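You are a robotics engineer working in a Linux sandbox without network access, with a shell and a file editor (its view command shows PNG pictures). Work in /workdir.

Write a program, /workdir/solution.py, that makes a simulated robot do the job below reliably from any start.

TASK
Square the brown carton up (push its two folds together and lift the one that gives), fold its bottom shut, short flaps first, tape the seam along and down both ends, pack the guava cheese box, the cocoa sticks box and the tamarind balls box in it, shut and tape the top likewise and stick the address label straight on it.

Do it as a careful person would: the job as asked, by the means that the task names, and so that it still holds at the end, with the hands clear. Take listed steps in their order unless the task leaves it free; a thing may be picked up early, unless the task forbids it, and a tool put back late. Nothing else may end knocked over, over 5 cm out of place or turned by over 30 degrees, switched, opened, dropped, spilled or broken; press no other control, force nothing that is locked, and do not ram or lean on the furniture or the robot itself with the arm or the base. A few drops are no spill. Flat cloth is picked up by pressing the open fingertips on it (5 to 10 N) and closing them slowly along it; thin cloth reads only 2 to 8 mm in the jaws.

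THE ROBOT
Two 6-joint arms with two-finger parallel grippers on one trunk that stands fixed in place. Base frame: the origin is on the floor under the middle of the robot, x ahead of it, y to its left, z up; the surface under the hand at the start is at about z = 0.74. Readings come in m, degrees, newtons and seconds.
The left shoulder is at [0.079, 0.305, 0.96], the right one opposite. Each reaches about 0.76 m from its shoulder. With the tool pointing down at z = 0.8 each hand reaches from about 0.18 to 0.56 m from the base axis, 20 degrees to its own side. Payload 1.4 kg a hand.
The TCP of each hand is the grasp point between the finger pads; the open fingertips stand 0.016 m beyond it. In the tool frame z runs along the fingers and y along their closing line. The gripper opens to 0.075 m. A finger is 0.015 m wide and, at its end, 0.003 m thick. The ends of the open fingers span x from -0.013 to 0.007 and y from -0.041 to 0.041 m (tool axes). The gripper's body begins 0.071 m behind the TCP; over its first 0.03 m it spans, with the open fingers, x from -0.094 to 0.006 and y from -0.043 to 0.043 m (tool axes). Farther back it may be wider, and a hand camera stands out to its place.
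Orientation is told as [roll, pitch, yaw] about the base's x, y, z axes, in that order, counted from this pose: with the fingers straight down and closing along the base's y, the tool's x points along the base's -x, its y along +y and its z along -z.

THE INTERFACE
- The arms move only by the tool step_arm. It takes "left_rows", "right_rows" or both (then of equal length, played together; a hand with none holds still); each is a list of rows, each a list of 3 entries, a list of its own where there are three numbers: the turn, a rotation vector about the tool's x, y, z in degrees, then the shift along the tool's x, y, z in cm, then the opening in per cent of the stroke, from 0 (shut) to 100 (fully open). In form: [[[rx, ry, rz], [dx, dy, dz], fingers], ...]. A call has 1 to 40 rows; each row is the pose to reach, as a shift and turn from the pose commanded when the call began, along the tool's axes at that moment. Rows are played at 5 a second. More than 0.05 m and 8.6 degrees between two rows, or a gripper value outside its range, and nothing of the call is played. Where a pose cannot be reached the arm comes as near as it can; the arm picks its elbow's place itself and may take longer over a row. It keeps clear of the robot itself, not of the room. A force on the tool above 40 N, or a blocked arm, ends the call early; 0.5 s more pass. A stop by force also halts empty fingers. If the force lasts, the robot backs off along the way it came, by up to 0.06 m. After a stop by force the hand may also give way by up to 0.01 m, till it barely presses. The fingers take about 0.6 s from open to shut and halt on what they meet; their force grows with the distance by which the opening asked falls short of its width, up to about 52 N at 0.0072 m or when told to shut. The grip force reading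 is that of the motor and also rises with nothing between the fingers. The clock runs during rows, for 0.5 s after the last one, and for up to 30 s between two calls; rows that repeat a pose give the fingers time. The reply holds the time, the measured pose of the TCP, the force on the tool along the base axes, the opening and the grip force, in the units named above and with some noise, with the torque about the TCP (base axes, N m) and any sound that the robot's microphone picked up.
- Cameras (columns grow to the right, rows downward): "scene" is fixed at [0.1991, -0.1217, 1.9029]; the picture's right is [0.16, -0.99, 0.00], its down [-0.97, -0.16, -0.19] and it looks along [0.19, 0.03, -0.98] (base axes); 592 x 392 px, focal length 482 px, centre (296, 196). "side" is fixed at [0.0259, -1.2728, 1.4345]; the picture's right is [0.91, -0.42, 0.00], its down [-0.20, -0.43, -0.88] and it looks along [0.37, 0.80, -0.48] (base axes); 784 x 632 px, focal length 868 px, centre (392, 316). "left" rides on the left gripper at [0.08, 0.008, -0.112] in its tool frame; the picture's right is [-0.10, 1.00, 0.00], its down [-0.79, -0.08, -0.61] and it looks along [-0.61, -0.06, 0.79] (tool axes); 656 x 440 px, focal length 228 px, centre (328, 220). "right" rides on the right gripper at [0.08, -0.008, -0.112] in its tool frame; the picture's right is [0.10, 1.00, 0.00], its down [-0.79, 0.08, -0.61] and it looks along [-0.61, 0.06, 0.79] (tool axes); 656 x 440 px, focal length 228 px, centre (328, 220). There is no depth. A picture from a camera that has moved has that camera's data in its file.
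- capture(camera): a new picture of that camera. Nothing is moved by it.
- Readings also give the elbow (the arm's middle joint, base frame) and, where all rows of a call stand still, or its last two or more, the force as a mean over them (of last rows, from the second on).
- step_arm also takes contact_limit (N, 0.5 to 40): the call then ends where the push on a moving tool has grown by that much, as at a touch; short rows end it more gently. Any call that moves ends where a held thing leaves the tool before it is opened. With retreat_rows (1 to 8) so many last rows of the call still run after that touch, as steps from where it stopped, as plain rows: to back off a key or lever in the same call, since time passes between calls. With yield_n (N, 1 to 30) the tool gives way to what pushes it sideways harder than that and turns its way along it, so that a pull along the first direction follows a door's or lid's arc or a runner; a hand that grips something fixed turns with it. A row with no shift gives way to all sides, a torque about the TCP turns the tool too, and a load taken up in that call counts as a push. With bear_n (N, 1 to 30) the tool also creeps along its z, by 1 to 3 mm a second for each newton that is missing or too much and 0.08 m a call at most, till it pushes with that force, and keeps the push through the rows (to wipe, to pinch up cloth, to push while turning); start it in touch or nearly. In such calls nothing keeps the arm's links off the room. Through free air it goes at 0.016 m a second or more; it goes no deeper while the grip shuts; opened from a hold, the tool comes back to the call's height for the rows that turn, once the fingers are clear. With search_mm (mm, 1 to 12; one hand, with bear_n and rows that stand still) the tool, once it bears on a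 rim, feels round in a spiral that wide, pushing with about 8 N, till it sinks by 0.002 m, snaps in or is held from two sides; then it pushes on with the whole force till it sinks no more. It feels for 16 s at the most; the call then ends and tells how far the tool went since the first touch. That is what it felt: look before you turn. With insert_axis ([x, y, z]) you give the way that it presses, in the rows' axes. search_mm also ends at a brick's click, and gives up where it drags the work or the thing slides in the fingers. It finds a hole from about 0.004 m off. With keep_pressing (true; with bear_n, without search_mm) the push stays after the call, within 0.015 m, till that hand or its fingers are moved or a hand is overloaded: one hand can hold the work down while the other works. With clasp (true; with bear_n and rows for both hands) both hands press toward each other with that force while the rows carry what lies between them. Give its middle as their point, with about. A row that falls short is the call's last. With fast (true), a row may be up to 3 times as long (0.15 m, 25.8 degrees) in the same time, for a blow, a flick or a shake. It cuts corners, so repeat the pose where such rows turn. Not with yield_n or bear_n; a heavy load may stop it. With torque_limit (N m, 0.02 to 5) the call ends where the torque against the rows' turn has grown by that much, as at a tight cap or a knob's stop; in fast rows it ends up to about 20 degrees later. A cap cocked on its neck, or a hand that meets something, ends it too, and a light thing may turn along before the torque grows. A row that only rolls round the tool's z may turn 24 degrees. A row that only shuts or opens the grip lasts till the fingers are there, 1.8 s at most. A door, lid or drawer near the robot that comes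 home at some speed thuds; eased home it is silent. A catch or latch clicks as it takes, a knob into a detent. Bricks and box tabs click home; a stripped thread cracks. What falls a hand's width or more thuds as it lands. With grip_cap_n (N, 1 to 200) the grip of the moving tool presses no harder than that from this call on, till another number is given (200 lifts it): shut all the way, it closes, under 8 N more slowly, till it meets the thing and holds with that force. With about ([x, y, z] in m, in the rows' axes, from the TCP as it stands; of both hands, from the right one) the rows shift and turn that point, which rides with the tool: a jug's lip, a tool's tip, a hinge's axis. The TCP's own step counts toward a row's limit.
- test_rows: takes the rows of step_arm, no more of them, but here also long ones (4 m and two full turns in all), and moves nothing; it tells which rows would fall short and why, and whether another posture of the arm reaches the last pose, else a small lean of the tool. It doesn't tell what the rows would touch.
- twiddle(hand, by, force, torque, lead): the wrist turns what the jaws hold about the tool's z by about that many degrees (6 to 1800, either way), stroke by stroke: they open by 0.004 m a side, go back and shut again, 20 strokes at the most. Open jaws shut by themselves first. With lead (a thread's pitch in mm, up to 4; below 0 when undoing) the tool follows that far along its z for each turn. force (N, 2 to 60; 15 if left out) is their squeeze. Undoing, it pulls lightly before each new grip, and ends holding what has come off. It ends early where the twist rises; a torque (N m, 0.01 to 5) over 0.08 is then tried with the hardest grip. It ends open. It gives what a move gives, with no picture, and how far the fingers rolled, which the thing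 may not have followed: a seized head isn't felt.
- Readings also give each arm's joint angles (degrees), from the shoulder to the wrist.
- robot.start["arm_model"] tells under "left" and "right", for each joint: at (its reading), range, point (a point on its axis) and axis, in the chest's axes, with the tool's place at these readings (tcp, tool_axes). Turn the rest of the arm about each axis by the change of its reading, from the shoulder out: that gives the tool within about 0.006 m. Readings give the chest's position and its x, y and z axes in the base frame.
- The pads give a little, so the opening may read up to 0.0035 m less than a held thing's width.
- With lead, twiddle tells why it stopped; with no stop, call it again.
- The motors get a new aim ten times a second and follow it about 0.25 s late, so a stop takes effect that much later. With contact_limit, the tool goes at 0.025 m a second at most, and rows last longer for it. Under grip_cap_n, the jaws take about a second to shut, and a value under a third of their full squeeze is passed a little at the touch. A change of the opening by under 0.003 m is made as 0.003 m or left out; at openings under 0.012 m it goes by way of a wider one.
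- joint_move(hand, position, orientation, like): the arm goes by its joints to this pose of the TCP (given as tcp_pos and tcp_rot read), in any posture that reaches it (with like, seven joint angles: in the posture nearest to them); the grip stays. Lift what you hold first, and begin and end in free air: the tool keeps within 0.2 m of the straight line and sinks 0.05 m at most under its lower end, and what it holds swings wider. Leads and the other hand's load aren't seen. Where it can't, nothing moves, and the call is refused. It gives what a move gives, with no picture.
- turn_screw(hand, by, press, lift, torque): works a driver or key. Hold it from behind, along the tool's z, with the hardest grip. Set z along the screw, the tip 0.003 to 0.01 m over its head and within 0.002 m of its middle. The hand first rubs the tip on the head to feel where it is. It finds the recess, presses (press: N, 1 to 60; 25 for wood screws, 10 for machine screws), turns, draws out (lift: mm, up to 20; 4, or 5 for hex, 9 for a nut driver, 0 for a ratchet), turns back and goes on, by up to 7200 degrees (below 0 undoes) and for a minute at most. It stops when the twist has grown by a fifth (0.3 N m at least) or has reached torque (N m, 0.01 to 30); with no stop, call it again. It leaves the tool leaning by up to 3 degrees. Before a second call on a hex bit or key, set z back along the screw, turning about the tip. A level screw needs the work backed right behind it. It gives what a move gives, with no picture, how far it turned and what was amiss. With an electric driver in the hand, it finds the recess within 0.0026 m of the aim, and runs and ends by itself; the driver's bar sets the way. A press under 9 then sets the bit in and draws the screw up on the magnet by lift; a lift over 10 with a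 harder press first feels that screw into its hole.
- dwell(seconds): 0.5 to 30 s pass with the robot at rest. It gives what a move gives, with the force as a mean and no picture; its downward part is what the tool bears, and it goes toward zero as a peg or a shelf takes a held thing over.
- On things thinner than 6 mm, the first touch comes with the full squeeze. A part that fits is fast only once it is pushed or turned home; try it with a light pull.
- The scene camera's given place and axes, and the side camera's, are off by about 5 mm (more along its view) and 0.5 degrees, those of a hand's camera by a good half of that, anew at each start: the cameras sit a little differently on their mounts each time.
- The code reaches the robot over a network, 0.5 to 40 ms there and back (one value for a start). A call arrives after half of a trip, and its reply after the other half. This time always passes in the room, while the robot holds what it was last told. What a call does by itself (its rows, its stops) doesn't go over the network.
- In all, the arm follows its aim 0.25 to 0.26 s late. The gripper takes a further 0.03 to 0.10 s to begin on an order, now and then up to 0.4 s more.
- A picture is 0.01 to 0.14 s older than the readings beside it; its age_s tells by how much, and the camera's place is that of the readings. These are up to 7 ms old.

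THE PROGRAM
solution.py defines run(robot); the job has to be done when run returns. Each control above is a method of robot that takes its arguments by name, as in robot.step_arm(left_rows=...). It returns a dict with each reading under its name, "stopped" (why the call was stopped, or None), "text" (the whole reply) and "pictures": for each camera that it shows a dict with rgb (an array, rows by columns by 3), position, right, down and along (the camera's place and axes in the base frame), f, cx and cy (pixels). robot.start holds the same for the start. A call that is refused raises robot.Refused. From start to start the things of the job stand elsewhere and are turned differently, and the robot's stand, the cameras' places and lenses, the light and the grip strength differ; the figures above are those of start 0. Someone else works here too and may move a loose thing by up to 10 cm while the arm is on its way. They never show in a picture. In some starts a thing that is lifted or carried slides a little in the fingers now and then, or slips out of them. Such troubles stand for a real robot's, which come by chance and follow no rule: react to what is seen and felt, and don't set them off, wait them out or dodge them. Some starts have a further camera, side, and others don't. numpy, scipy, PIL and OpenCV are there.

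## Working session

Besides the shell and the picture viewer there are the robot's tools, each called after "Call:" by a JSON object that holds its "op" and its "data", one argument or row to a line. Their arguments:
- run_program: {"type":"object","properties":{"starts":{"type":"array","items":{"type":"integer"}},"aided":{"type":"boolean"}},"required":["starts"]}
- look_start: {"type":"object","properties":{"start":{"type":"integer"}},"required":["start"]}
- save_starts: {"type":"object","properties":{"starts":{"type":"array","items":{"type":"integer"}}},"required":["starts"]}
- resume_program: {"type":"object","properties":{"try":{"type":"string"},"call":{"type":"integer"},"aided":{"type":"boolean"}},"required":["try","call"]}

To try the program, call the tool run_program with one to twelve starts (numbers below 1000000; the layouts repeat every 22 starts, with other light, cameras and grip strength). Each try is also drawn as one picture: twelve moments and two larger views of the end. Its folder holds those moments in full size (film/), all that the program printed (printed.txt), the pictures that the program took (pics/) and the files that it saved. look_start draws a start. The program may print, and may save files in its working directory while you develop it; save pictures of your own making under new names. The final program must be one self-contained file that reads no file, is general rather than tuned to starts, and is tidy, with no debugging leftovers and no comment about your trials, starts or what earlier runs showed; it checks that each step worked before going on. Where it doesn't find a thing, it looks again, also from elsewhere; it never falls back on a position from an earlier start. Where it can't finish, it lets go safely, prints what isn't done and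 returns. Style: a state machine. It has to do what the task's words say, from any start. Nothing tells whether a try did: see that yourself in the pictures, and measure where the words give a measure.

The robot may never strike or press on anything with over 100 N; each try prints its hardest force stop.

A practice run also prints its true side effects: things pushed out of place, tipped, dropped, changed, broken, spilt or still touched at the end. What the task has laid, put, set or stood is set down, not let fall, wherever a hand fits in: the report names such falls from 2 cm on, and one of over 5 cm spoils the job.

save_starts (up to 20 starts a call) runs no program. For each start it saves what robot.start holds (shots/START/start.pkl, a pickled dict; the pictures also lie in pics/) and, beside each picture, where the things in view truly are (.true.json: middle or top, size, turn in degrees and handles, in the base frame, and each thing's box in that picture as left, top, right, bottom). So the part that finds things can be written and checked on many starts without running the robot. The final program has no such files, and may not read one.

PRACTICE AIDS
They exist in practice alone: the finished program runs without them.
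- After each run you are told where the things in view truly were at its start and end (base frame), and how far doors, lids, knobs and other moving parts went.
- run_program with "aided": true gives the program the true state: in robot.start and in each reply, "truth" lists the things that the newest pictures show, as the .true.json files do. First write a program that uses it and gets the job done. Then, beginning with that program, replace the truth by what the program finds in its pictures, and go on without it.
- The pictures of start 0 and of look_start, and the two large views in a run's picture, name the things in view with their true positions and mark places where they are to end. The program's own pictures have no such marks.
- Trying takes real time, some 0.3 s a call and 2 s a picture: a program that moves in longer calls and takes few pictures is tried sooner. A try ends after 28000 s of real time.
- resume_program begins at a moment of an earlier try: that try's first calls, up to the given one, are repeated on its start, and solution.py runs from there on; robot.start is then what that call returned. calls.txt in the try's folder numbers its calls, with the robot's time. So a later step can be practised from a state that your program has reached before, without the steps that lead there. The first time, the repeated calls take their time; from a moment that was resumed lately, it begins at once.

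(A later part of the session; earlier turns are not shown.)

```bash
cd /workdir && cat parts/g_skills.py
```

```text
# ------------------------------------------------------------------------------ skills

HOVER = 0.07
BOX_GRIP = 16
BRACE, BRACE_JAWS = 15, 0.02


class Skills:
    """Looking at things, picking them up and putting them down."""

    def __init__(self, robot):
        self.world = World()
        self.rig = Rig(robot, self.world)
        self.left, self.right = self.rig.arms
        self.carton, self.gun, self.label = self.world.carton, self.world.gun, self.world.label

    def park(self, *arms):
        for arm in arms:
            self.rig.travel(arm, arm.tool(np.array([35.0 * arm.side, 0, 80, 40, 0, 0])), FULL_OPENING)

    def recover(self):
        """Stop pressing, put down what is held and draw the hands back, as far as each of that goes."""
        arms = sorted(self.rig.arms, key=lambda arm: bool(arm.load))
        for arm, step in [*itertools.product(arms, [self.withdraw]), *itertools.product(arms, [self.put_back, self.park])]:
            try:
                step(arm)
            except Trouble as trouble:
                print(f'While drawing the {arm.name} hand back: {trouble}.')

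    def withdraw(self, arm):
        """Take a hand a little way off what it touches or pinches."""
        rig, obstacles = self.rig, self.world.obstacles()
        if rig.room(arm, arm.joints(arm.pose), obstacles) < 0.015:
            pose = arm.pose
            rig.move(arm, pose)
            if not arm.load and arm.opening > arm.jaws + 0.001:
                rig.grip(arm, min(arm.opening + 0.015, FULL_OPENING))
            ways = [pose.backed(back).raised(up) for back, up in ((0.04, 0.01), (0.03, 0.03), (0, 0.05), (0.02, 0.15))]
            rig.move(arm, best_of(ways, lambda way: rig.ease(arm, [way], obstacles))[0] or ways[0], speed=0.05)

    def put_back(self, arm):
        if arm.load and arm.load is not self.label:
            self.put_down(arm, arm.load.pose)

    def face(self, arm, target, dips=(60, 45, 75), distances=(0.3, 0.36, 0.25, 0.45)):
        """Bring a hand to where its camera has a point in plain view."""
        obstacles, other = self.world.obstacles(), self.rig.other(arm)
        beside = other.bulk(other.goal)
        options = (viewpoint(target, aim(arm.bearing(target) + arm.side * swing, dip), distance)
                   for distance in distances for dip in dips for swing in (-25, 0, -45, 20))
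        pose = choose(options, lambda pose: min(self.rig.ease(arm, [pose], obstacles, FULL_OPENING),
                                                1000 * ball_gap(arm.balls(arm.joints(pose)), beside)),
                      'get a look', 15)
        self.rig.travel(arm, pose, FULL_OPENING)

    def find(self, thing, *arms):
        """Find a thing with the scene camera and these hands' cameras, or else from elsewhere."""
        rig = self.rig
        views = [rig.look(owner) for owner in (rig.scene, *arms)]
        if self.world.locate(thing, views):
            return views
        for arm in rig.arms:
            if not arm.load:
                self.park(arm)
        views = [rig.look(rig.scene)]
        for arm in rig.arms:
            if not arm.load:
                with contextlib.suppress(Trouble):
                    self.face(arm, thing.pose.p, distances=(0.36, 0.45, 0.6))
                views.append(rig.look(arm))
                self.park(arm)
        if not self.world.locate(thing, views):
            raise Trouble(f'the {thing.name} is not to be seen')
        return views

    def take_stock(self):
        """Look for those of the loose things that are not seen where they were."""
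        world, views = self.world, [self.rig.look(self.rig.scene)]
        for thing in world.things:
            if thing.on_table and is_gone(thing, world.evidence(thing, views)):
                world.locate(thing, views)

    def approach(self, thing, poses, jaws):
        """Bring hands to poses that were planned for a thing, and see that it is still there."""
        planned = thing.pose
        jaws = jaws if isinstance(jaws, dict) else dict.fromkeys(poses, jaws)
        for arm, pose in poses.items():
            self.rig.travel(arm, pose, jaws[arm])
        self.find(thing, *poses)
        if not thing.pose.is_near(planned, 0.015, 8):
            raise Moved(f'the {thing.name} has moved')
        for arm, pose in poses.items():
            self.rig.travel(arm, pose, jaws[arm])

    def seems_moved(self, thing, arm):
        """Whether a hand's picture casts doubt on a thing's place."""
        seen, view = copy.deepcopy(thing), self.rig.look(arm)
        evidence = {(seen, view): self.world.evidence(thing, [view])[thing, view]}
        fit({seen: thing.x}, evidence, (30, 20, 12, 8, 5, 3))
        return is_gone(thing, evidence) or not seen.pose.is_near(thing.pose, 0.012, 10)

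    def close_in(self, ways, speed=0.05):
        """Go to the first pose of each hand's way, settle there and go on slowly."""
        self.rig.move_together({arm: way[:1] for arm, way in ways.items()})
        self.rig.settle(*ways)
        self.rig.move_together({arm: way[1:] for arm, way in ways.items()}, speed)

    def touch_down(self, arm, pose):
        """Set the fingertips down on what lies under a pose; gives how much higher that is."""
        self.close_in({arm: [pose.raised(0.014), pose.raised(-0.003).pressing(-3 * UP)]}, 0.03)
        return (arm.pose @ TIP - pose @ TIP)[2]

    def take(self, arm, thing, grip, force=200):
        """Grasp a thing from above; grip is the tool's pose in the thing's frame."""
        for wary in (True, False):
            self.approach(thing, {arm: (thing.pose @ grip).raised(HOVER)}, thing.jaws)
            pose = thing.pose @ grip
            self.rig.move(arm, pose.raised(0.04))
            if not (wary and self.seems_moved(thing, arm)):
                self.close_in({arm: [pose.raised(0.04), pose]})
                if not (wary and self.seems_moved(thing, arm)):
                    break
            self.rig.move(arm, pose.raised(HOVER))
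        self.rig.grip(arm, 0, force)
        if arm.opening < thing.thinnest:
            raise Trouble(f'the {arm.name} hand missed the {thing.name}')
        arm.load, arm.grip, thing.on_table, thing.handled = thing, grip, False, True

    def pinch(self, arm):
        self.rig.grip(arm, 0)
        if arm.opening < 0.001:
            raise Trouble(f'the {arm.name} hand missed the flap')

    def braces(self, arm, carton, other_poses, offsets=(-0.01, -0.04, 0.04), enough=30):
        """Poses on the carton's shut upper side, clear of where the other hand has to go; and their ease."""
        rig, other, roof = self.rig, self.rig.other(arm), carton.roof
        obstacles = self.world.obstacles([self.carton], also=[carton])
        beside = np.vstack([other.bulk(pose) for pose in other_poses])

        def ease(pose):
            return least(lambda: rig.ease(arm, [pose.raised(0.012)], obstacles, BRACE_JAWS),
                         lambda: 8 + 1000 * min(ball_gap(arm.bulk(way, BRACE_JAWS), beside)
                                                for way in (pose.raised(0.02), pose.pressing(-BRACE * UP))))

        return ranked((tip_at(roof @ (x, y, 0), aim(arm.side * azimuth, dip, arm.side * roll))
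                       for x in offsets for y in (0, -0.03, -0.045, 0.03) for roll in (-40, -20, -60, 45)
                       for azimuth in (*range(-30, -106, -15), -15) for dip in (56, 62, 48, 40)), ease, enough)

    def brace(self, arm, other_poses, **where):
        """Hold the carton down."""
        rig, options = self.rig, itertools.islice(self.braces(arm, self.carton, other_poses, **where), 60)
        pose = next((pose for pose, _ in options
                     if not any(rig.would_clash(arm, way, other_poses)
                                for way in (pose.pressing(-(BRACE + 2) * UP), pose.raised(0.02)))), None)
        if not pose:
            raise Trouble('there is no way to hold the carton down')
        rig.travel(arm, pose.raised(0.02), BRACE_JAWS)
        rig.move(arm, pose, pose.pressing(-BRACE * UP), speed=0.05)

    def unbrace(self, arm):
        if arm.goal.wrench.any():
            self.rig.move_together({hand: [hand.goal.raised(0), hand.goal.raised(0.02 * (hand is arm))]
                                    for hand in self.rig.arms})
            self.park(arm)

    def wedge_in(self, arm, ready, taken):
        """Hold the carton down, and push the jaws over the end of a long flap that it stands on.

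        One finger has to swing the short flap in. That catches on a long flap which leans inward,
        and comes free as the carton is swayed.
        """
        rig, helper, way = self.rig, self.rig.other(arm), unit(taken.p - ready.p)
        self.brace(helper, [ready, taken])
        held, across = helper.goal, self.carton.pose.R[:, 1]
        self.close_in({arm: [ready, ready.toward(taken, 0.75)]})
        for sway in (-3, -4.5, -6, -7.5, -3, -1.5, 0, 1.5, 3, 4.5):
            if (arm.lag - helper.lag) @ way > 0.007:
                rig.move(arm, ready.toward(taken, 0.1))
                rig.move(helper, held.pressing(sway * across - BRACE * UP))
                rig.move(arm, ready.toward(taken, 0.75))
        rig.move_together({arm: [taken], helper: [held]}, 0.05)
        rig.push_home(arm, way)

    def release(self, arm):
        """Let go of the thing held, which stands on something, and rise from it."""
        jaws = arm.load.jaws
        arm.shed_load()
        self.rig.grip(arm, jaws)
        self.rig.move(arm, arm.goal.raised(HOVER))

    def put_down(self, arm, place):
        pose = place @ arm.grip
        self.rig.travel(arm, pose.raised(0.03))
        self.close_in({arm: [pose.raised(0.015), pose.raised(-0.001)]}, 0.03)
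        self.release(arm)

    def carry_box(self, box, *choices):
        """Move a box to a place that one of the hands can bring it to, from the first of the choices that has one."""
        rig, obstacles = self.rig, self.world.obstacles(but=[box])

        def ease(arm, pose):
            return rig.ease(arm, column(pose), obstacles, box.jaws)

        def holds_at(place):
            return ranked(((arm, box.grip(turn, shift, lean, cant), box.grip(turn, shift, lean, 0, cant))
                           for cant in (0, 10, -10) for shift in (0, 0.02, -0.02) for lean in (0, 15, -15, 30, -30, 45)
                           for turn in (0, 180) for arm in rig.arms), lambda hold: ease(hold[0], place @ hold[1]), 8)

        def way_ease(way):
            place, ((arm, _, seated), margin) = way
            return min(margin, ease(arm, place @ seated))

        holds = list(itertools.islice(holds_at(box.pose), 16))
        ways = (best_of(itertools.product(places, holds), way_ease, min(8, holds[0][1]))[0] for places in choices if holds)
        way = next(filter(None, ways), None)
        if not way:
            self.drag_out(box, box.size[2] * UP, lambda place: any(margin >= 8 for _, margin in holds_at(place))
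                          and self.world.depth_on_top(place @ box.balls[:, :3]).min() > 0.075)
        place, ((arm, grip, seated), _) = way
        self.park(rig.other(arm))
        self.take(arm, box, grip, BOX_GRIP)
        rig.move(arm, arm.goal.raised(0.03))
        arm.grip = seated
        self.put_down(arm, place)
        self.find(box, arm)

    def drag(self, thing, arm, way, jaws, load):
        """Drag a thing under the fingertips; way gives their first and last pose for the thing as it lies."""
        rig = self.rig
        self.park(rig.other(arm))
        self.approach(thing, {arm: way()[0].raised(HOVER)}, jaws)
        (first, last), thing.handled = way(), True
        self.close_in({arm: [first.raised(0.015), first]}, 0.03)
        rig.shove(arm, last, load)
        rig.move(arm, last, last.raised(HOVER))
        thing.x[:2] += (last @ TIP - first @ TIP)[:2]
        self.find(thing, arm)

    def drag_out(self, thing, point, is_good):
        """Drag a thing that no hand can take, by a point on its top, to a good and free place nearby."""
        rig, obstacles = self.rig, self.world.obstacles(but=[thing])
        spots = by_distance(grid(thing.x, 0.16, 0.16, 0.02), thing.pose.p)[1:]
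        places = filter(is_good, self.free_places(thing, [self.world.leaflet], spots, thing.x[2:], depth=-0.02))

        def way(place, dip, roll, azimuth):
            return [tip_at(pose @ point, aim(azimuth, dip, roll)) for pose in (thing.pose, place)]

        def ease(option):
            return rig.ease(option[-1], sum(map(column, way(*option[:-1])), []), obstacles, BRACE_JAWS)

        *option, arm = choose(itertools.product(itertools.islice(places, 6), (90, 105, 120, 70, 55), (0, 90, -90),
                                                range(-120, 121, 30), rig.arms), ease, f'move the {thing.name}')
        self.drag(thing, arm, lambda: way(*option), BRACE_JAWS, 9)
        raise Moved(f'the {thing.name} has been dragged into the open')

    def free_places(self, thing, zones, spots, yaws, margin=0.035, depth=0.025):
        """Poses of a thing on the table that are clear of some zones and of the other things."""
        others = [other.bulk() for other in self.world.things + [self.label] if other.on_table and other is not thing]
        others, zones = Solids(np.concatenate([[self.world.leaflet]] + others)), Solids(zones)
        for spot, yaw in itertools.product(spots, yaws):
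            place = Pose(spot, rz(yaw))
            balls = placed(place, thing.balls)
            if zones.gap(balls) > 0 and others.gap(balls) > margin and self.world.depth_on_top(balls[:, :3]).min() > depth:
                yield place

    def gun_ease(self, place, grip=Gun.GRIP):
        """How easily the tape gun can be grasped at a place."""
        pose = place @ grip
        return least(lambda: self.right.slack(pose), lambda: self.rig.ease(
            self.right, column(pose), self.world.obstacles(but=[self.gun]), Gun.jaws))

    def slide_gun(self, places):
        """Slide the tape gun by its handle to the first of the places that the hand can follow, if there is one."""
        rig, gun, arm = self.rig, self.gun, self.right
        holds = {grip: self.gun_ease(gun.pose, grip) for grip in gun.SLIDING_GRIPS}
        way = best_of(itertools.product(places, holds),
                      lambda way: least(lambda: holds[way[1]], lambda: self.gun_ease(*way)))[0]
        if way:
            place, grip = way
            self.take(arm, gun, grip)
            rig.move(arm, *[gun.pose.toward(place, share) @ grip for share in np.linspace(0.2, 1, 5)], speed=0.06)
            rig.settle(arm)
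            self.release(arm)
            self.find(gun, arm)
        return bool(way)

    def plan_haul(self, carton, beds, places, obstacles=None):
        """A way to carry the carton to one of these places and on to one of these beds; and its ease."""
        obstacles, hauls = obstacles or self.world.obstacles(but=[self.carton]), []
        for bed in beds:
            after, laying = carton.tumbled(bed), carton.bed is None and bed is not None
            holds = ([(end, -end * slant) for end in (1, -1) for slant in (132, 134, 130)] if laying else
                     itertools.product((0, -0.3, 0.3, -0.6, 0.6), sorted(range(-66, 67, 11), key=abs)))
            for (offset, slant), k, side in itertools.product(holds, (carton.FRONT, carton.BACK), (1, -1)):
                pinch, start = Pinch(after, k, offset, slant, side), carton.middle.turned(rx(180 * laying))
                hauls += [Haul(self.rig, obstacles, arm, pinch, start, tilt) for arm in self.rig.arms
                          for tilt in ((13, 17, 21) if carton.bed == carton.FRONT else (0,))]
        hauls = sorted((haul for haul in hauls if haul.ease > 0), key=lambda haul: haul.tilt / 2 - min(haul.ease, 12))

        @functools.cache
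        def sequel(after, place):
            return math.inf if after.bed is None else self.plan_haul(after.at(place), [None], places[:24])[1]

        def support(haul, place):
            after, helper = haul.pinch.carton.at(place), self.rig.other(haul.arm)
            if not haul.pinch.by_end:
                return math.inf
            return next(self.braces(helper, after, haul.way_out(after.middle), enough=16), (None, 0))[1] - 8

        def ease(plan):
            place, lift, haul = plan
            return least(lambda: haul.ease, lambda: haul.ease_to(place @ haul.pinch.carton.stance(), lift),
                         lambda: sequel(haul.pinch.carton, place), lambda: support(haul, place))

        enough = min([8] + [haul.ease for haul in hauls[:1]])
        return best_of(itertools.product(places, (0.025, 0.06), hauls[:80]), ease, enough)


class Pinch:
    """A hold on one of the carton's upper flaps, by its edge or by its end, in the carton's frame."""

    JAWS, DEPTH = 0.045, 0.019

    def __init__(self, carton, k, offset, slant, side):
        flap, width = carton.middle.inverse() @ carton.flap(k, carton.upper[k]), carton.wall(k)[1]
        axes, touched = rx(180 + slant) @ rz(90 * side), [3 * k + 1]
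        self.by_end = abs(slant) > 90
        if self.by_end:
            tip, self.out = (0, offset * (width - self.DEPTH), 0.043), offset * axes[1]
            touched.append(3 * ((k - offset) % 4) + 1)
        else:
            tip, self.out = (0, offset * width, carton.FLAP - self.DEPTH), UP / axes[2, 2]
        self.pose = flap @ tip_at(tip, axes)
        self.carton, self.blocks = carton, carton.stance().inverse() @ carton.shape()
        self.untouched = np.delete(self.blocks, touched, 0)

    def room(self, pose):
        """The gap between the carton and the open hand at a pose."""
        finger = FINGER + (0, self.JAWS / 2, 0, 0)
        return min(Solids(self.untouched).gap(placed(pose, np.vstack([finger, finger * (1, -1, 1, 1)]))),
                   Solids(self.blocks).gap(placed(pose, np.vstack([PALM, STALK]))))


class Haul:
    """A plan to take the carton by a pinch. The jaws may come tilted: it follows them as it rises."""

    def __init__(self, rig, obstacles, arm, pinch, start, tilt):
        self.rig, self.obstacles, self.arm, self.pinch = rig, obstacles, arm, pinch
        self.start, self.tilt = start, tilt
        self.ease = least(lambda: rig.ease(arm, self.way_in()[::-2], obstacles, Pinch.JAWS),
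                          lambda: 3000 * pinch.room(pinch.pose))

    def taken(self):
        tool = (self.start @ self.pinch.pose).backed(0.008)
        return Pose(tool.p, rotation(self.tilt * np.cross(UP, tool.R[:, 2]))) @ Pose(-tool.p) @ self.start

    def way_in(self):
        pose = self.taken() @ self.pinch.pose
        return [pose @ Pose(self.pinch.out * distance) for distance in (0.038, 0.03, 0)]

    def way_out(self, end):
        return [end @ self.pinch.pose @ Pose(self.pinch.out * distance) for distance in (0, 0.038)]

    def flight(self, end, lift):
        """The carton's frames in the air, with its lowest corner at a height above the table."""
        frames = [self.taken().toward(end, share) for share in np.linspace(0, 1, 9)]
        return [frame.raised(TABLE + lift - (frame @ self.pinch.blocks)[..., 2].min()) for frame in frames]

    def ease_to(self, end, lift):
        margin = self.rig.ease(self.arm, self.way_out(end), self.obstacles, Pinch.JAWS)
        last = self.arm.joints(self.way_in()[-1])
        for frame in self.flight(end, lift) if margin > 0 else []:
            pose = frame @ self.pinch.pose
            q, carton = self.arm.joints(pose), self.pinch.carton
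            margin = least(lambda: min(margin, 45 - np.abs(q - last).max()),
                           lambda: self.rig.ease(self.arm, [pose], self.obstacles, 0),
                           lambda: 1000 * Solids(frame @ self.pinch.blocks).gap(self.arm.balls(q)[:16]),
                           lambda: 1000 * self.obstacles.gap(placed(frame @ carton.stance().inverse(), carton.balls)))
            last = q
        return margin


class Seat:
    """How the tape gun sits in the jaws, as told by the red core of its roll in the hand's pictures.

    x holds its shift in the tool's frame and its turn round the jaws' closing line.
    """

    PIVOT = Pose((-0.03, 0, 0))

    def __init__(self, rig):
        self.rig, self.arm = rig, rig.right
        self.x, self.first, self.sigma = np.zeros(4), np.zeros(4), np.array([0.005, 0.005, 0.005, 0])
        self.measure()
        self.first, self.sigma = self.x.copy(), np.array([0.004, 0, 0.001, 10])

    def slip(self, x):
        return self.PIVOT @ Pose(x[:3], ry(x[3])) @ self.PIVOT.inverse()

    def blocks(self):
        return self.arm.pose @ self.slip(self.x) @ Gun.GRIP.inverse() @ Gun.CORE

    def measure(self):
        view = self.rig.look(self.arm)
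        evidence = {(self, view): 2 * np.float32(view.shows('red') + view.shows('pink')) - 1}
        fit({self: self.first}, evidence, (60, 40, 25, 15, 8, 5, 3))
        return outline_match(evidence, 5) > 0.5

    def follow(self):
        """Correct the hand's grip by what the gun has slid since it was taken; gives the angle of that."""
        if self.measure():
            self.arm.grip = Gun.GRIP @ self.slip(self.x - self.first).inverse()
        return norm(Gun.GRIP.turn_to(self.arm.grip))


class Strip:
    """A strip of tape in the laying. The gun's places are the roller's x and z from the rim, and its pitch."""

    END, TOP = Carton.LENGTH / 2 + Carton.CARD + Gun.RADIUS, Carton.CARD / 2 + Gun.RADIUS
    UP_WALL = np.array([(END, -0.043, 103), (END, -0.005, 103)])
    FIRST_HALF = np.array([(0.1, TOP, 92), (0.009, TOP, 75)])
    SECOND_HALF = np.array([(0.009, TOP, 75), (-0.1, TOP, 18)])
    PUSH, STEP = 5.5, 0.008

    def __init__(self, rig, carton):
        self.rig, self.carton, self.arm = rig, carton, rig.right
        self.seat, self.offset = Seat(rig), np.zeros(3)
        rig.heard.clear()

    @property
    def down_wall(self):
        """The last stretch. Close to the robot the handle stays higher, or the wrist would meet its stand."""
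        return np.array([(-self.END, -0.006, 9), (-self.END, -0.046, np.interp(self.carton.x[0], (0.38, 0.415), (23, 12)))])

    def normal(self, place):
        return self.carton.pose.R @ (UP if place[1] > 0 else (np.sign(place[0]), 0, 0))

    def gun_at(self, place, push=0):
        """The tool pose that has the gun at a place, pushing its roller against the card."""
        (x, z, pitch), rim = place, self.carton.rim
        pose = tip_at(rim @ (x, 0, z) + self.offset, rim.R @ rx(90) @ rz(-pitch), Gun.ROLLER) @ self.arm.grip
        return pose.pressing(-push * self.normal(place), self.arm.grip.inverse() @ Gun.ROLLER)

    def feel(self, place):
        """The roller bears on the card here: note how far from its aim that is."""
        roller, normal = self.arm.grip.inverse() @ Gun.ROLLER, self.normal(place)
        self.offset += normal * (normal @ (self.arm.pose @ roller - self.arm.goal @ roller))

    def roll(self, stretch, rips):
        """Roll along a stretch, or a step farther, till the tape has been heard to rip so many times in all."""
        rig, arm, (first, last) = self.rig, self.arm, stretch
        steps = math.ceil(norm((last - first)[:2]) / self.STEP)
        self.seat.follow()
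        rig.move(arm, self.gun_at(first), self.gun_at(first, self.PUSH), speed=0.04)
        self.feel(first)
        for k in range(steps + 2):
            place = first + (last - first) * k / steps
            rig.move(arm, self.gun_at(place, self.PUSH))
            if k % 3 == 2:
                self.seat.follow()
            if k >= steps and rig.heard.count('rip') >= rips:
                break
        if rig.heard.count('rip') < rips or 'snap' in rig.heard:
            raise Trouble('the tape did not take')
        self.feel(place)
        rig.move(arm, self.gun_at(place))

    def round_corner(self, last, coming):
        wall, top = sorted((last[1], coming[0]), key=lambda place: place[1])
        out, up = (0.014 * np.sign(wall[0]), 0, 0), (0, 0.012, 0)
        way = [wall + out, (wall[0], *top[1:]) + np.add(out, up), top + up]
        self.rig.move(self.arm, *map(self.gun_at, way[::1 if wall[0] > 0 else -1]), speed=0.06)

    def cut(self):
        """Tip the gun toward its blade and draw it off the wall till the tape snaps."""
        self.rig.move(self.arm, self.gun_at((-self.END - 0.03, -0.04, 52)), self.gun_at((-self.END - 0.1, 0.06, 70)))
        if 'snap' not in self.rig.heard:
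            raise Trouble('the tape was not cut')


def viewpoint(target, axes, distance):
    """The tool pose with these axes whose camera sees a point above the fingertips."""
    return Pose(target - axes @ (CAMERA + distance * unit((-0.27, 0, 1))), axes)


def column(pose):
    """The poses on a hand's way straight down to this one."""
    return [pose.raised(share * HOVER) for share in (0, 1, 0.33, 0.67)]


def by_distance(spots, point):
    return spots[np.argsort(norm(spots - point))]
```

```bash
cd /workdir && cat parts/c_things.py; cat parts/f_rig.py
```

```text
# ------------------------------------------------------------------------------ the things

class Thing:
    """A thing on the table, made of cuboids. x begins with its place and yaw."""

    period, thinnest = 180, 0.01

    def __init__(self, name, colours, parts=None):
        self.name, self.colours, self.parts = name, colours, parts
        self.x = np.zeros(3)
        self.sigma = np.array([0.03, 0.03, 15.0])
        self.on_table = self.handled = False
        self.home = None

    @property
    def pose(self):
        return Pose((self.x[0], self.x[1], TABLE), rz(self.x[2]))

    def put(self, pose):
        self.x[:3] = *pose.p[:2], pose.yaw

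    def shape(self):
        return self.parts

    def blocks(self):
        return self.pose @ self.shape()

    def bulk(self):
        """The cuboids that the arms keep clear of."""
        return self.blocks()


class Box(Thing):
    HANG = 0.036

    def __init__(self, name, colours, size, weight=0.0):
        length, width, height = self.size = size
        self.weight, self.jaws = weight, width + 0.022
        self.balls = np.vstack([beads(((height - length) / 2, y, height / 2), ((length - height) / 2, y, height / 2),
                                      height / 2, 4) for y in ((height - width) / 2, (width - height) / 2)])
        corners = block((-length / 2, -width / 2, 0), (length / 2, width / 2, height))
        super().__init__(name, colours, corners[None])

    def grip(self, turn, shift, lean, cant, raised_for=0):
        """A tool pose across the box, leaning along it and canted to one side."""
        height = 0.021 + 0.0006 * max(abs(cant), abs(raised_for))
        return Pose(R=rz(turn)) @ Pose((shift, 0, height), rx(cant) @ aim(0, 90 - lean))

    def end_grip(self, turn):
        """A tool pose at one end, such that the other end hangs down when the tool is upright."""
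        reach, height = self.size[0] - 0.02, self.size[2] - 0.014
        lean = math.degrees((self.HANG - height) / reach)
        return Pose(R=rz(turn)) @ tip_at((self.size[0] / 2 - reach, 0, height), aim(0, 90 - lean))


class Gun(Thing):
    """The tape gun on its side: the handle toward -x, the roller toward +x."""

    period = 360
    MIDDLE = 0.029
    HUB = np.array([0.038, 0.0075, 0])
    CORE = disc(HUB, 0.0355, 0.055, 0.056)
    ROLLER = np.array([0.1415, -0.0505, MIDDLE])
    RADIUS = 0.012
    GRIP = Pose((-0.04, -0.017, 0.024), aim(180, 90))
    SLIDING_GRIPS = [Pose((x, -0.017, 0.028), aim(0, dip))
                     for x, dip in ((-0.08, 90), (-0.07, 75), (-0.11, 90), (-0.1, 65))] + [GRIP]
    weight, jaws = 3.5, 0.05
    BALLS = np.vstack([beads((-0.14, -0.017, MIDDLE), (-0.03, -0.017, MIDDLE), 0.019, 5),
                       beads((0.1, -0.03, MIDDLE), (0.135, -0.046, MIDDLE), 0.022, 2)])

    def __init__(self):
        handle = block((-0.153, -0.027, 0.013), (-0.02, -0.008, 0.045))
        self.balls = np.vstack([self.BALLS] + [(*(self.HUB + rz(60 * k) @ (0.03, 0, self.MIDDLE)), 0.025)
                                               for k in range(6)])
        super().__init__('tape gun', {'red': 1, 'orange': 1, 'pink': 0.8, 'card': 0.8},
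                         np.array([handle, *disc(self.HUB, 0.054, 0.004, 0.054)]))

    def bulk(self):
        head = block((0.08, -0.063, 0), (0.154, 0, 0.056))
        return self.pose @ np.array([head, self.parts[0], *self.parts[1::2]])


class Label(Thing):
    """The white part of the label. The end that stands out from the feeder lies toward -x."""

    SHEET = block((-0.045, -0.03, -0.0002), (0.033, 0.03, 0.0002))
    SEAT, FREE = Pose((-0.043, 0, 0)), 0.03
    balls = lattice((-0.045, -0.03, -0.01), (0.045, 0.03, 0))
    weight, thinnest = 0, -math.inf

    def __init__(self):
        super().__init__('address label', {'white': 1})
        self.sigma = np.array([0.003, 0.003, 1.0])
        self.stance = Pose(0.075 * UP)

    def shape(self):
        return self.stance @ self.SHEET[None]

    @staticmethod
    def tipped(angle, x):
        """The sheet's frame with its free end raised by an angle, about a line across it."""
        return tip_at((x, 0, 0), ry(angle), (x, 0, 0))

    @staticmethod
    def grip(slant, roll):
        """A tool pose with the fingers flat on the free end."""
        return tip_at((-0.027 - abs(slant) * 1e-4, -slant * 2e-4, 0), aim(slant, 0, roll))


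class Carton(Thing):
    """The carton, standing with its seam along x or lying on one of its walls, the bed.

    x holds the place and the yaw, the angle between the front and the left wall, and the angles
    by which the four upper and the four lower flaps are folded in. Of a lying carton, the upper
    flaps are those toward -y.
    """

    LENGTH, WIDTH, HEIGHT, FLAP, CARD = 0.21, 0.14, 0.101, 0.0713, 0.0036
    LEFT, FRONT, RIGHT, BACK = range(4)

    def __init__(self):
        super().__init__('brown carton', {'card': 1, 'orange': 0.8})
        self.x = np.r_[0, 0, 0, 2.0, np.zeros(8)]
        self.sigma = np.r_[self.sigma, np.zeros(9)]
        self.bed, self.filled = self.FRONT, False

    @property
    def corner(self):
        return self.x[3]

    @property
    def upper(self):
        return self.x[4:8]

    @property
    def lower(self):
        return self.x[8:]

    def stance(self):
        """The frame in the middle of the four walls, seen from the carton's place on the table."""
        if self.bed is not None:
            frame = self.wall(self.bed)[0]
            return Pose((0, 0, self.CARD / 2 - frame.p @ frame.R[:, 0]), rx(90) @ rz(90) @ frame.R.T)
        legs = self.FLAP * np.cos(np.radians(self.lower[1::2])).max()
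        return Pose((0, 0, self.HEIGHT / 2 + max(legs, self.CARD)))

    @property
    def middle(self):
        return self.pose @ self.stance()

    @property
    def balls(self):
        return lattice(self.shape().min((0, 1)), self.shape().max((0, 1)), 0.04)

    @property
    def rim(self):
        return self.middle @ Pose(self.HEIGHT / 2 * UP)

    @property
    def roof(self):
        """The frame over the carton's place, as high as its walls reach."""
        return self.pose.raised(self.shape()[::3, :, 2].max())

    @property
    def base(self):
        """The middle of the wall that a lying carton rests on."""
        return self.pose @ Pose((-self.WIDTH / 2 * cos_sin(self.corner)[0], 0, 0))

    def shear(self, corner):
        """Note that the lying carton's walls have been swung to this angle."""
        self.put(self.base @ Pose((self.WIDTH / 2 * cos_sin(corner)[0], 0, 0)))
        self.x[3] = corner

    @classmethod
    def made_up(cls, place, bed):
        """A squared carton that lies on a wall, or else stands open on its shut bottom."""
        carton = cls()
        carton.x[3], carton.lower[:], carton.bed = 90, 90 * (bed is None), bed
        return carton.at(place)

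    def at(self, place):
        """The carton as it is, but on another place."""
        moved = copy.deepcopy(self)
        moved.put(place)
        return moved

    def tumbled(self, bed):
        """The carton stood up, or else laid on a wall with its lower flaps named the upper ones."""
        after = copy.deepcopy(self)
        after.bed = bed
        if self.bed is None and bed is not None:
            after.x[3:] = 180 - self.corner, *self.lower[[0, 3, 2, 1]], *self.upper[[0, 3, 2, 1]]
        return after

    def name_sides(self, yaw):
        """Name the walls of the standing carton so that its yaw comes nearest to this one."""
        if abs(nearest(self.x[2], yaw, 360) - yaw) > 90:
            self.x[4:] = *np.roll(self.upper, 2), *np.roll(self.lower, 2)
        self.x[2] = nearest(self.x[2], yaw)

    def wall(self, k):
        """A wall's frame (x inward, z along the tube) in the middle's, and its half sizes."""
        c, s = cos_sin(self.corner)
        sign = 1 if k in (self.RIGHT, self.BACK) else -1
        if k % 2:
            frame = Pose(sign * self.WIDTH / 2 * np.array([c, s, 0]), rz(90 * k))
            halves = self.LENGTH / 2, self.HEIGHT / 2
        else:
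            frame = Pose((sign * self.LENGTH / 2, 0, 0), rz(90 * k + self.corner - 90))
            halves = self.WIDTH / 2, self.HEIGHT / 2 - self.CARD
        return frame @ Pose((-self.CARD / 2, 0, 0)), *halves

    def flap(self, k, angle):
        """The frame of an upper flap at an angle: on its hinge, x inward, z toward its edge."""
        frame, _, height = self.wall(k)
        return self.middle @ frame @ Pose(height * UP, ry(angle))

    def shape(self):
        stance, half, parts = self.stance(), self.CARD / 2, []
        for k in range(4):
            frame, width, height = self.wall(k)
            frame = stance @ frame
            flap = block((-half, 0.002 - width, 0), (half, width - 0.002, self.FLAP))
            parts += [frame @ block((-half, -width - half, -height), (half, width + half, height)),
                      frame @ Pose(height * UP, ry(self.upper[k])) @ flap,
                      frame @ Pose(-height * UP, ry(180 - self.lower[k])) @ flap]
        return np.array(parts)
# ------------------------------------------------------------------------------ motion

class Rig:
    """Moves the arms in true coordinates, finds ways round things and takes pictures."""

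    def __init__(self, robot, world):
        self.robot, self.world = robot, world
        self.left, self.right = self.arms = Arm('left'), Arm('right')
        self.scene, self.table_tints = Mount(), {}
        self.heard = []
        for arm in self.arms:
            arm.read(robot.start)
            arm.goal = arm.sent = arm.reading

    def other(self, arm):
        return self.right if arm is self.left else self.left

    def call(self, tool, **arguments):
        try:
            reply = getattr(self.robot, tool)(**arguments)
        except self.robot.Refused as refusal:
            raise Trouble(f'{tool} was refused: {refusal}') from None
        for arm in self.arms:
            arm.read(reply)
        for line in reply['text'].splitlines():
            if line.startswith('heard:'):
                self.heard += line.replace(',', ' ').split()[1:]
        return reply

    def look(self, owner):
        camera = 'scene' if owner is self.scene else owner.name
        picture = self.call('capture', camera=camera)['pictures'][camera]
        return View(picture, owner, self.arms, self.table_tints)

    def play(self, paths, **options):
        """Run paths of one true pose and one opening a row. After a stop, two more rows lead back on to them."""
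        done = lead = 0
        while done < len(next(iter(paths.values()))):
            rows, last = {}, {}
            for arm, path in paths.items():
                poses, openings = zip(*path[done:done + 40 - lead])
                orders = [arm.order(pose) for pose in poses]
                last[arm], arm.jaws = (poses[-1], orders[-1]), openings[-1]
                orders = [arm.sent.toward(orders[0], (k + 1) / (lead + 1)) for k in range(lead)] + orders
                rows[f'{arm.name}_rows'] = list(map(arm.row, orders, openings[:1] * lead + openings))
            reply = self.call('step_arm', **rows, **options)
            stop = reply['stopped'] or ''.join(re.findall(r'.*out of reach.*', reply['text']))
            for arm in paths:
                arm.goal, arm.sent = (arm.pose, arm.reading) if stop else last[arm]
                arm.in_step &= not stop
            for arm in paths:
                if arm.load and (arm.opening < arm.load.thinnest or f'{arm.name} hand): the held thing left' in stop):
                    arm.shed_load()
                    raise Trouble(f'the {arm.name} hand has lost what it held')
            if stop and not self.is_harmless(stop):
                raise Trouble(stop)
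            done += max((int(re.search(r'row (\d+)', stop)[1]) if stop else 40) - lead, 1)
            lead = 2 * bool(stop)

    def is_harmless(self, stop):
        """Whether a stop only tells that something has left open jaws, or that a row fell a little short."""
        return (any(arm.jaws and f'{arm.name} hand): the held thing left' in stop for arm in self.arms)
                or re.search(r'row \d.*short by 0\.00[0-7] m and [0-2]\.', stop))

    def would_clash(self, arm, pose, other_poses):
        """Whether the robot's control would stop the arms, one going to a pose and the other on through its own."""
        other, first, last = self.other(arm), arm.joints(arm.sent), arm.joints(arm.order(pose))
        orders = {arm: [arm.tool(q) for q in np.linspace(first, last, 8)] + [arm.tool(last)] * len(other_poses),
                  other: [other.sent] * 8 + [other.order(pose) for pose in other_poses]}
        rows = {f'{hand.name}_rows': [hand.row(order, hand.jaws) for order in orders[hand]] for hand in orders}
        return 'meet the other arm' in self.call('test_rows', **rows)['text']

    def move_together(self, ways, speed=0.1, jaws=None, **options):
        """Move along straight lines through poses, as many for each arm; the jaws may change on the way."""
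        ways = {arm: [arm.goal] + list(way) for arm, way in ways.items()}
        rows = np.max([[max(5 * norm(b.p - a.p) / speed, norm(a.turn_to(b)) / 6.5, 1e-3)
                        + norm((b.wrench - a.wrench)[:3]) / 2 for a, b in zip(way, way[1:])]
                       for way in ways.values()], 0)
        clock = np.r_[0, np.cumsum(rows)]
        ticks = np.linspace(0, clock[-1], math.ceil(clock[-1]) + 1)
        places = np.interp(ticks, clock, np.arange(len(clock)))
        legs = np.minimum(places.astype(int), len(rows) - 1)
        self.play({arm: list(zip([way[k].toward(way[k + 1], place - k) for k, place in zip(legs, places)],
                                 np.linspace(arm.jaws, arm.jaws if jaws is None else jaws, len(ticks))))
                   for arm, way in ways.items()}, **options)

    def move(self, arm, *way, speed=0.1, **options):
        self.move_together({arm: way}, speed, **options)

    def grip(self, arm, jaws, force=200):
        arm.jaws = jaws
        self.move(arm, arm.goal, grip_cap_n=force)

    def settle(self, *arms):
        """Take up what the soft joints fall short of their aim in free air."""
        for arm in arms:
            arm.trim = np.clip(arm.trim + arm.joints(arm.goal) - arm.joints(arm.pose), -2.5, 2.5)
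        self.move_together({arm: [arm.goal] for arm in arms})

    def shove(self, arm, goal, load):
        """Slide what the fingertips bear on to a goal, pushing harder for as long as they fall short."""
        force = load * (0.4 * unit(goal.p - arm.goal.p) - UP)
        self.move(arm, arm.goal.pressing(force), goal.pressing(force), speed=0.06)
        for _ in range(3):
            short = arm.lag * (1, 1, 0)
            if norm(short) > 0.005:
                force = force + np.clip(220 * short, -4, 4)
                self.move(arm, goal.pressing(force))

    def push_home(self, arm, way):
        """Push along a way against the other hand, harder and harder, till they are as close as their goals."""
        other, force = self.other(arm), 0
        bearing = other.goal.wrench[:3]
        while force < 9 and (short := (arm.lag - other.lag) @ way) > 0.002:
            force += np.clip(150 * short, 0.5, 2.5)
            self.move_together({arm: [arm.goal.pressing(force * way)],
                                other: [other.goal.pressing(bearing - 0.8 * force * way)]})

    def travel(self, arm, goal, jaws=None):
        """Go to a pose by any free way, and set the jaws on the way."""
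        jaws = arm.jaws if jaws is None or arm.load else jaws
        if jaws == arm.jaws and np.allclose(arm.joints(goal), arm.joints(arm.goal), atol=0.01):
            return
        way = [arm.tool(q) for q in self.route(arm, arm.joints(goal), jaws)]
        arm.trim = np.zeros(6)
        if jaws != arm.jaws and len(way) > 1:
            self.move(arm, *way[:len(way) // 2], speed=0.2)
            way = way[len(way) // 2:]
        arm.jaws = jaws
        self.move(arm, *way, speed=0.2)
        if not arm.in_step:
            self.get_in_step(arm)

    def get_in_step(self, arm):
        """Rows count from the last command, which a stop leaves unknown: give an absolute one."""
        order = arm.order(arm.goal)
        turn = Rotation.from_matrix(order.R @ TOOL_DOWN).as_euler('xyz', degrees=True)
        try:
            reply = self.call('joint_move', hand=arm.name, position=order.p.tolist(),
                              orientation=turn.tolist(), like=list(arm.angles))
        except Trouble:
            return
        arm.in_step = not reply['stopped']
        arm.sent = order if arm.in_step else arm.reading

    def room(self, arm, q, obstacles, jaws=None, tip_weight=1):
        """The arm's least distance from the obstacles and from itself."""
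        balls = arm.balls(q, jaws)
        outriggers = balls[-len(STALK) - len(arm.cargo):][2:]
        gaps = obstacles.gaps(balls[3:]) * np.where(balls[3:, 3] < 0.0075, tip_weight, 1)
        return min(gaps.min(), ball_gap(outriggers, balls[:13]) + 0.015)

    def ease(self, arm, poses, obstacles, jaws=None):
        """The least margin that the poses leave, in degrees of a joint or in millimetres."""
        margin = math.inf
        for pose in poses:
            margin = min(margin, arm.slack(pose) - 2)
            if margin > 0:
                margin = min(margin, 1000 * self.room(arm, arm.joints(pose), obstacles, jaws, 3))
            if margin <= 0:
                break
        return margin

    def route(self, arm, goal, jaws):
        """Joint angles in small steps to a goal, by the shortest way over a random roadmap."""
        start, other = arm.joints(arm.goal), self.other(arm)
        obstacles, beside = self.world.obstacles(), other.bulk(other.goal)
        levers = np.array([1, 1, 0.8, 0.5, 0.45, 0.35])

        def gaps(q, opening):
            return np.array([self.room(arm, q, obstacles, opening), ball_gap(arm.balls(q, opening), beside)])

        ends = [(start, arm.jaws, gaps(start, arm.jaws)), (goal, jaws, gaps(goal, jaws))]
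        if ends[1][2].min() < -0.01:
            raise Trouble(f'something is in the {arm.name} arm\'s way')

        def free(q):
            distances = [norm((q - end) * levers) for end, _, _ in ends]
            wanted = np.min([gap - 0.002 + 0.001 * far for (_, _, gap), far in zip(ends, distances)], 0)
            return all(gaps(q, ends[np.argmin(distances)][1]) >= np.minimum(wanted, clearance))

        def steps(a, b):
            return np.linspace(a, b, int(norm((b - a) * levers) / 1.5) + 2)[1:]

        def clear(a, b):
            return all(map(free, RANDOM.permutation(steps(a, b))))

        for count, clearance in ((200, 0.025), (300, 0.018), (400, 0.01)):
            if clear(start, goal):
                return steps(start, goal)
            shares = np.clip(RANDOM.uniform(-0.5, 1.5, (3 * count, 1)), 0, 1)
            spread = RANDOM.uniform(3, count / 7, shares.shape) / np.sqrt(levers)
            samples = np.clip(start + shares * (goal - start) + RANDOM.normal(0, spread), arm.LOW + 7, arm.HIGH - 7)
            nodes = np.array([start, goal, *itertools.islice(filter(free, samples), count)])
            path = nodes[shortest_path(norm((nodes[:, None] - nodes) * levers), lambda a, b: clear(nodes[a], nodes[b]))]
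            if len(path):
                return np.vstack([steps(a, b) for a, b in zip(path, path[1:])])
        raise Trouble(f'the {arm.name} arm finds no free way')


def shortest_path(lengths, passable):
    """The nodes on the shortest way from node 0 to node 1, or none."""
    reached, heap = set(), [(0, 0, [0])]
    while heap:
        _, length, path = heapq.heappop(heap)
        here = path[-1]
        if here in reached or (here and not passable(path[-2], here)):
            continue
        if here == 1:
            return path
        reached.add(here)
        for k in set(range(len(lengths))) - reached:
            farther = length + lengths[here, k]
            heapq.heappush(heap, (farther + lengths[k, 1], farther, path + [k]))
    return []


def least(*margins):
    """The least of some margins, given as functions; none is worked out once one has failed."""
    smallest = math.inf
    for margin in margins:
        if smallest > 0:
            smallest = min(smallest, margin())
    return smallest


def ranked(options, ease, enough):
    """The possible options and their ease: those with enough of it as they come, then the others, the easiest first."""
    others = []
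    for option in options:
        margin = ease(option)
        if margin >= enough:
            yield option, margin
        elif margin > 0:
            others.append((option, margin))
    yield from sorted(others, key=lambda other: -other[1])


def best_of(options, ease, enough=8):
    return next(ranked(options, ease, enough), (None, 0))


def choose(options, ease, what, enough=8):
    best, margin = best_of(options, ease, enough)
    if not margin:
        raise Trouble(f'there is no way to {what}')
    return best
```

```bash
cd /workdir && cat dev.py | head -120; cat M; cat R; cat G; cat T; cat D
```

```text
import sys,glob,pickle,os,time; sys.path.insert(0,'/workdir')
import job
from job import *
from PIL import Image
np.set_printoptions(suppress=True,linewidth=220,precision=3)
def overlay(v,things,scale=1,at=None,half=0.2,px=360):
    im=v.rgb.copy(); off=np.zeros(2)
    if at is not None:
        c,d=v.project(np.array(at,float)); r=min(v.focal*half/max(d,0.05),300); scale=px/(2*r); off=c-r
        im=cv2.warpAffine(im,np.c_[np.eye(2)*scale,-off*scale],(px,px),flags=cv2.INTER_CUBIC)
    for t in things:
        B=t.blocks() if hasattr(t,'blocks') else t; m=np.zeros(im.shape[:2],np.uint8)
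        for p,d in zip(*v.project(B)):
            if d.min()>0.02: cv2.fillConvexPoly(m,cv2.convexHull((((p-off)*scale)*16).astype(np.int32)),1,shift=4)
        cv2.drawContours(im,cv2.findContours(m,cv2.RETR_LIST,cv2.CHAIN_APPROX_NONE)[0],-1,(0,255,255),1)
    return im
def sheet(ims,fn='/workdir/tmp/a.png',n=4):
    ims=list(ims); n=min(n,len(ims)); ims+=[ims[0]*0]*(-len(ims)%n)
    Image.fromarray(np.vstack([np.hstack(ims[i:i+n]) for i in range(0,len(ims),n)])).save(fn)
def true_xy(T,w):
    out={}
    for th,k in[(w.gun,'red tape gun'),(w.label,'address label'),(w.carton,'brown carton')]+[(b,b.name) for b in w.boxes]:
        if k in T:
            t=T[k]; P=Pose(t['centre'],rz(t['yaw']))
            if th is w.carton: P=P@Pose((0.07,0,0))
            if th is w.label: P=P.turned(rz(90))
            out[th]=np.r_[P.p[:2],P.yaw]
    return out
def errs(T,w):
    return ' '.join(f"{th.name[:4]}({(th.x[0]-x[0])*1e3:.0f},{(th.x[1]-x[1])*1e3:.0f},{nearest(th.x[2]-x[2],0,180 if th in w.boxes else 360):.1f})" for th,x in true_xy(T,w).items())
def compliance(a,P,at=TIP):
    return np.array([(a.order(P.pressing(f,at))@at-a.order(P.pressing(-f,at))@at)/2*1e3 for f in np.eye(3)]).T
def plan_map(j,S=420):
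    w=j.world; im=np.full((int(S*0.85),int(S*1.3),3),255,np.uint8)
    uv=lambda p:np.c_[(0.5-p[:,1])*S,(0.85-p[:,0])*S].astype(np.int32)
    def d(B,c):
        for b in B: cv2.polylines(im,[cv2.convexHull(uv(np.asarray(b)))],True,c,1)
    t=w.top; d([(block(-t.half[0],t.half[0])+t.origin[0])@t.axes[0]],(0,160,0)); d([w.leaflet],(0,0,0)); d(j.zones or [],(200,200,255)); d([block((-0.2,-0.42,0.84),(0.15,0.42,0.89))],(120,120,120))
    for th,c in zip(w.things+[w.label],((150,90,30),(255,0,0),(60,60,60),(255,100,160),(255,140,0),(0,160,0),(0,0,255))):
        if th.on_table: d(th.bulk(),c)
    return im
def load(f):
    """A state pickle, with the attributes that were added since."""
    j,*rest=pickle.load(open(f,'rb'))
    class R: start=pickle.load(open('/workdir/shots/0/start.pkl','rb'))
    n=Job(R)
    for a,b in zip(*[[k,k.rig,k.world,k.label,*k.rig.arms,*k.world.things] for k in(j,n)]):
        for key,v in vars(b).items(): vars(a).setdefault(key,v)
    if j.gun.home is None: j.gun.home=j.gun.pose
    if isinstance(j.gun.home,Pose): j.gun.home=np.r_[j.gun.home.p[:2],j.gun.home.yaw]
    return j,*rest
def classes(v):
    v=copy.copy(v); v.rgb=(np.array([(120,170,110),(170,120,60),(255,140,0),(255,130,170),(220,0,0),(0,110,0),(90,90,90),(0,0,255),(255,255,255)])[v.colour]*(1-0.6*v.robot[...,None])).astype(np.uint8); return v
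def show(items,half=0.12,px=250,n=6):
    """items: 'run_start:call'; pictures and colour classes with the thing as it is fitted now"""
    ims=[]
    for it in items:
        r,c=it.split(':'); w,t,views,T=pickle.load(open(f'/workdir/runs/{r.replace("_","_start")}/im/{int(c):04d}.pkl','rb')); ok=w.locate(t,views)
        print(it,t.name,ok,t.x[:3],[round(outline_match(w.evidence(t,[v])),2) for v in views])
        ims+=[overlay(u,[t],at=t.blocks().mean((0,1)),half=half,px=px) for v in views for u in(v,classes(v))]
    sheet(ims,n=n)
def st(run,name,k=0):
    """The job at the k-th entry of a state; run as '108_16'."""
    d='/workdir/runs/'+run.replace('_','_start'); n=re.findall(r'\[(\d+)\] t=\d+ '+name,open(d+'/log.txt').read())[k]; print(run,name,n,end=': '); return load(f'{d}/st/{n}.pkl')[0]
#!/usr/bin/env python3
# M run:n,n,... [run:n,...]  -> packs the harness pictures into tmp/a.png
import sys,glob
from PIL import Image,ImageDraw
ims=[]
for a in sys.argv[1:]:
    r,ns=a.split(':')
    for n in ns.split(','):
        for f in sorted(glob.glob(f'/workdir/runs/{r.replace("_","_start")}/im/'+(f'{int(n):04d}*.png' if n.isdigit() else f'*{n}.png'))):
            im=Image.open(f); ImageDraw.Draw(im).text((3,3),r+':'+f.split('/')[-1][:-4],fill=(255,255,0)); ims.append(im)
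x=y=h=0; P=[]
for im in ims:
    if x+im.width>1800: x=0; y+=h; h=0
    P.append((im,x,y)); x+=im.width; h=max(h,im.height)
out=Image.new('RGB',(max(x+im.width for im,x,_ in P),y+h))
for im,x,y in P: out.paste(im,(x,y))
out.save('/workdir/tmp/a.png')
#!/bin/bash
# R try call [state] [stop] : set cfg for a resume
python3 -c "
import json,sys; a=sys.argv[1:]+['','']; json.dump({'resume':f'/workdir/runs/{a[0]}/st/{a[1]}.pkl','state':a[2],'stop':a[3],'exp':'$EXP','step':{k.split(':')[0]:int(k.split(':')[1]) for k in '$STEP'.split()},'cams':'${CAMS:-side}'.split()},open('/workdir/cfg.json','w'))" "$@"; ls /workdir/runs/$1/st/$2.pkl
#!/bin/bash
# logs of the last run(s); S = start, N lines, W width, X exclude, I include
r=$(ls runs | tail -1 | cut -d_ -f1); for d in runs/${1:-$r}_start${S:-*}; do echo "== $d"; sed -E "s/ +/ /g; s/\[ /[/g; s/ \]/]/g; s/([0-9])\.([] ])/\1\2/g; s/\b0\.([0-9])/.\1/g; s/nan/_/g; s/botLFRB/b/; s/(mid|yaw) //g; s/ wall / w/" $d/log.txt | cut -c1-${W:-200} | grep -vE "${X:-zzzz}" | grep -E "${I:-.}" | tail -${N:-60}; done
#!/bin/bash
# summary of the last run: troubles with context, and the end
r=$(ls runs | tail -1 | cut -d_ -f1); for d in runs/${1:-$r}_start${S:-*}; do s=${d#*start}; S=$s N=999 W=330 ./G ${1:-$r} | sed -E "s/'(move|stepwise|move_together|play):[0-9]+',? ?//g; s/'//g; s/; the commanded pose is now the measured one//; s/ \(the readings are from after the stop\)//" > tmp/log; echo "== $s: $(tail -2 tmp/log | cut -c1-40 | tr '\n' ' ')"; grep -E "has moved|LOST|reach,|stopped in|thud" tmp/log | grep -v -E "TROUBLE|While" | cut -c1-150 | head -${H:-4}; grep -B${B:-4} -m1 TROUBLE tmp/log | grep -vE "LOST|^ \[[0-9]+\] stopped"; grep TROUBLE tmp/log | tail -n +2 | cut -c1-160; grep -A12 Traceback tmp/log | tail -5; done
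#!/bin/bash
# D [stop] : dry run of all layouts (env LAY)
for n in ${LAY:-$(seq -w 0 21)}; do echo $n; done | OMP_NUM_THREADS=1 OPENBLAS_NUM_THREADS=1 xargs -P2 -I{} python3 -c "import dry; dry.go('syn/{}.pkl','lay out the work','$1' or None,False)" 2>&1 | sort | tr -d "'" | cut -c1-${W:-260}
```

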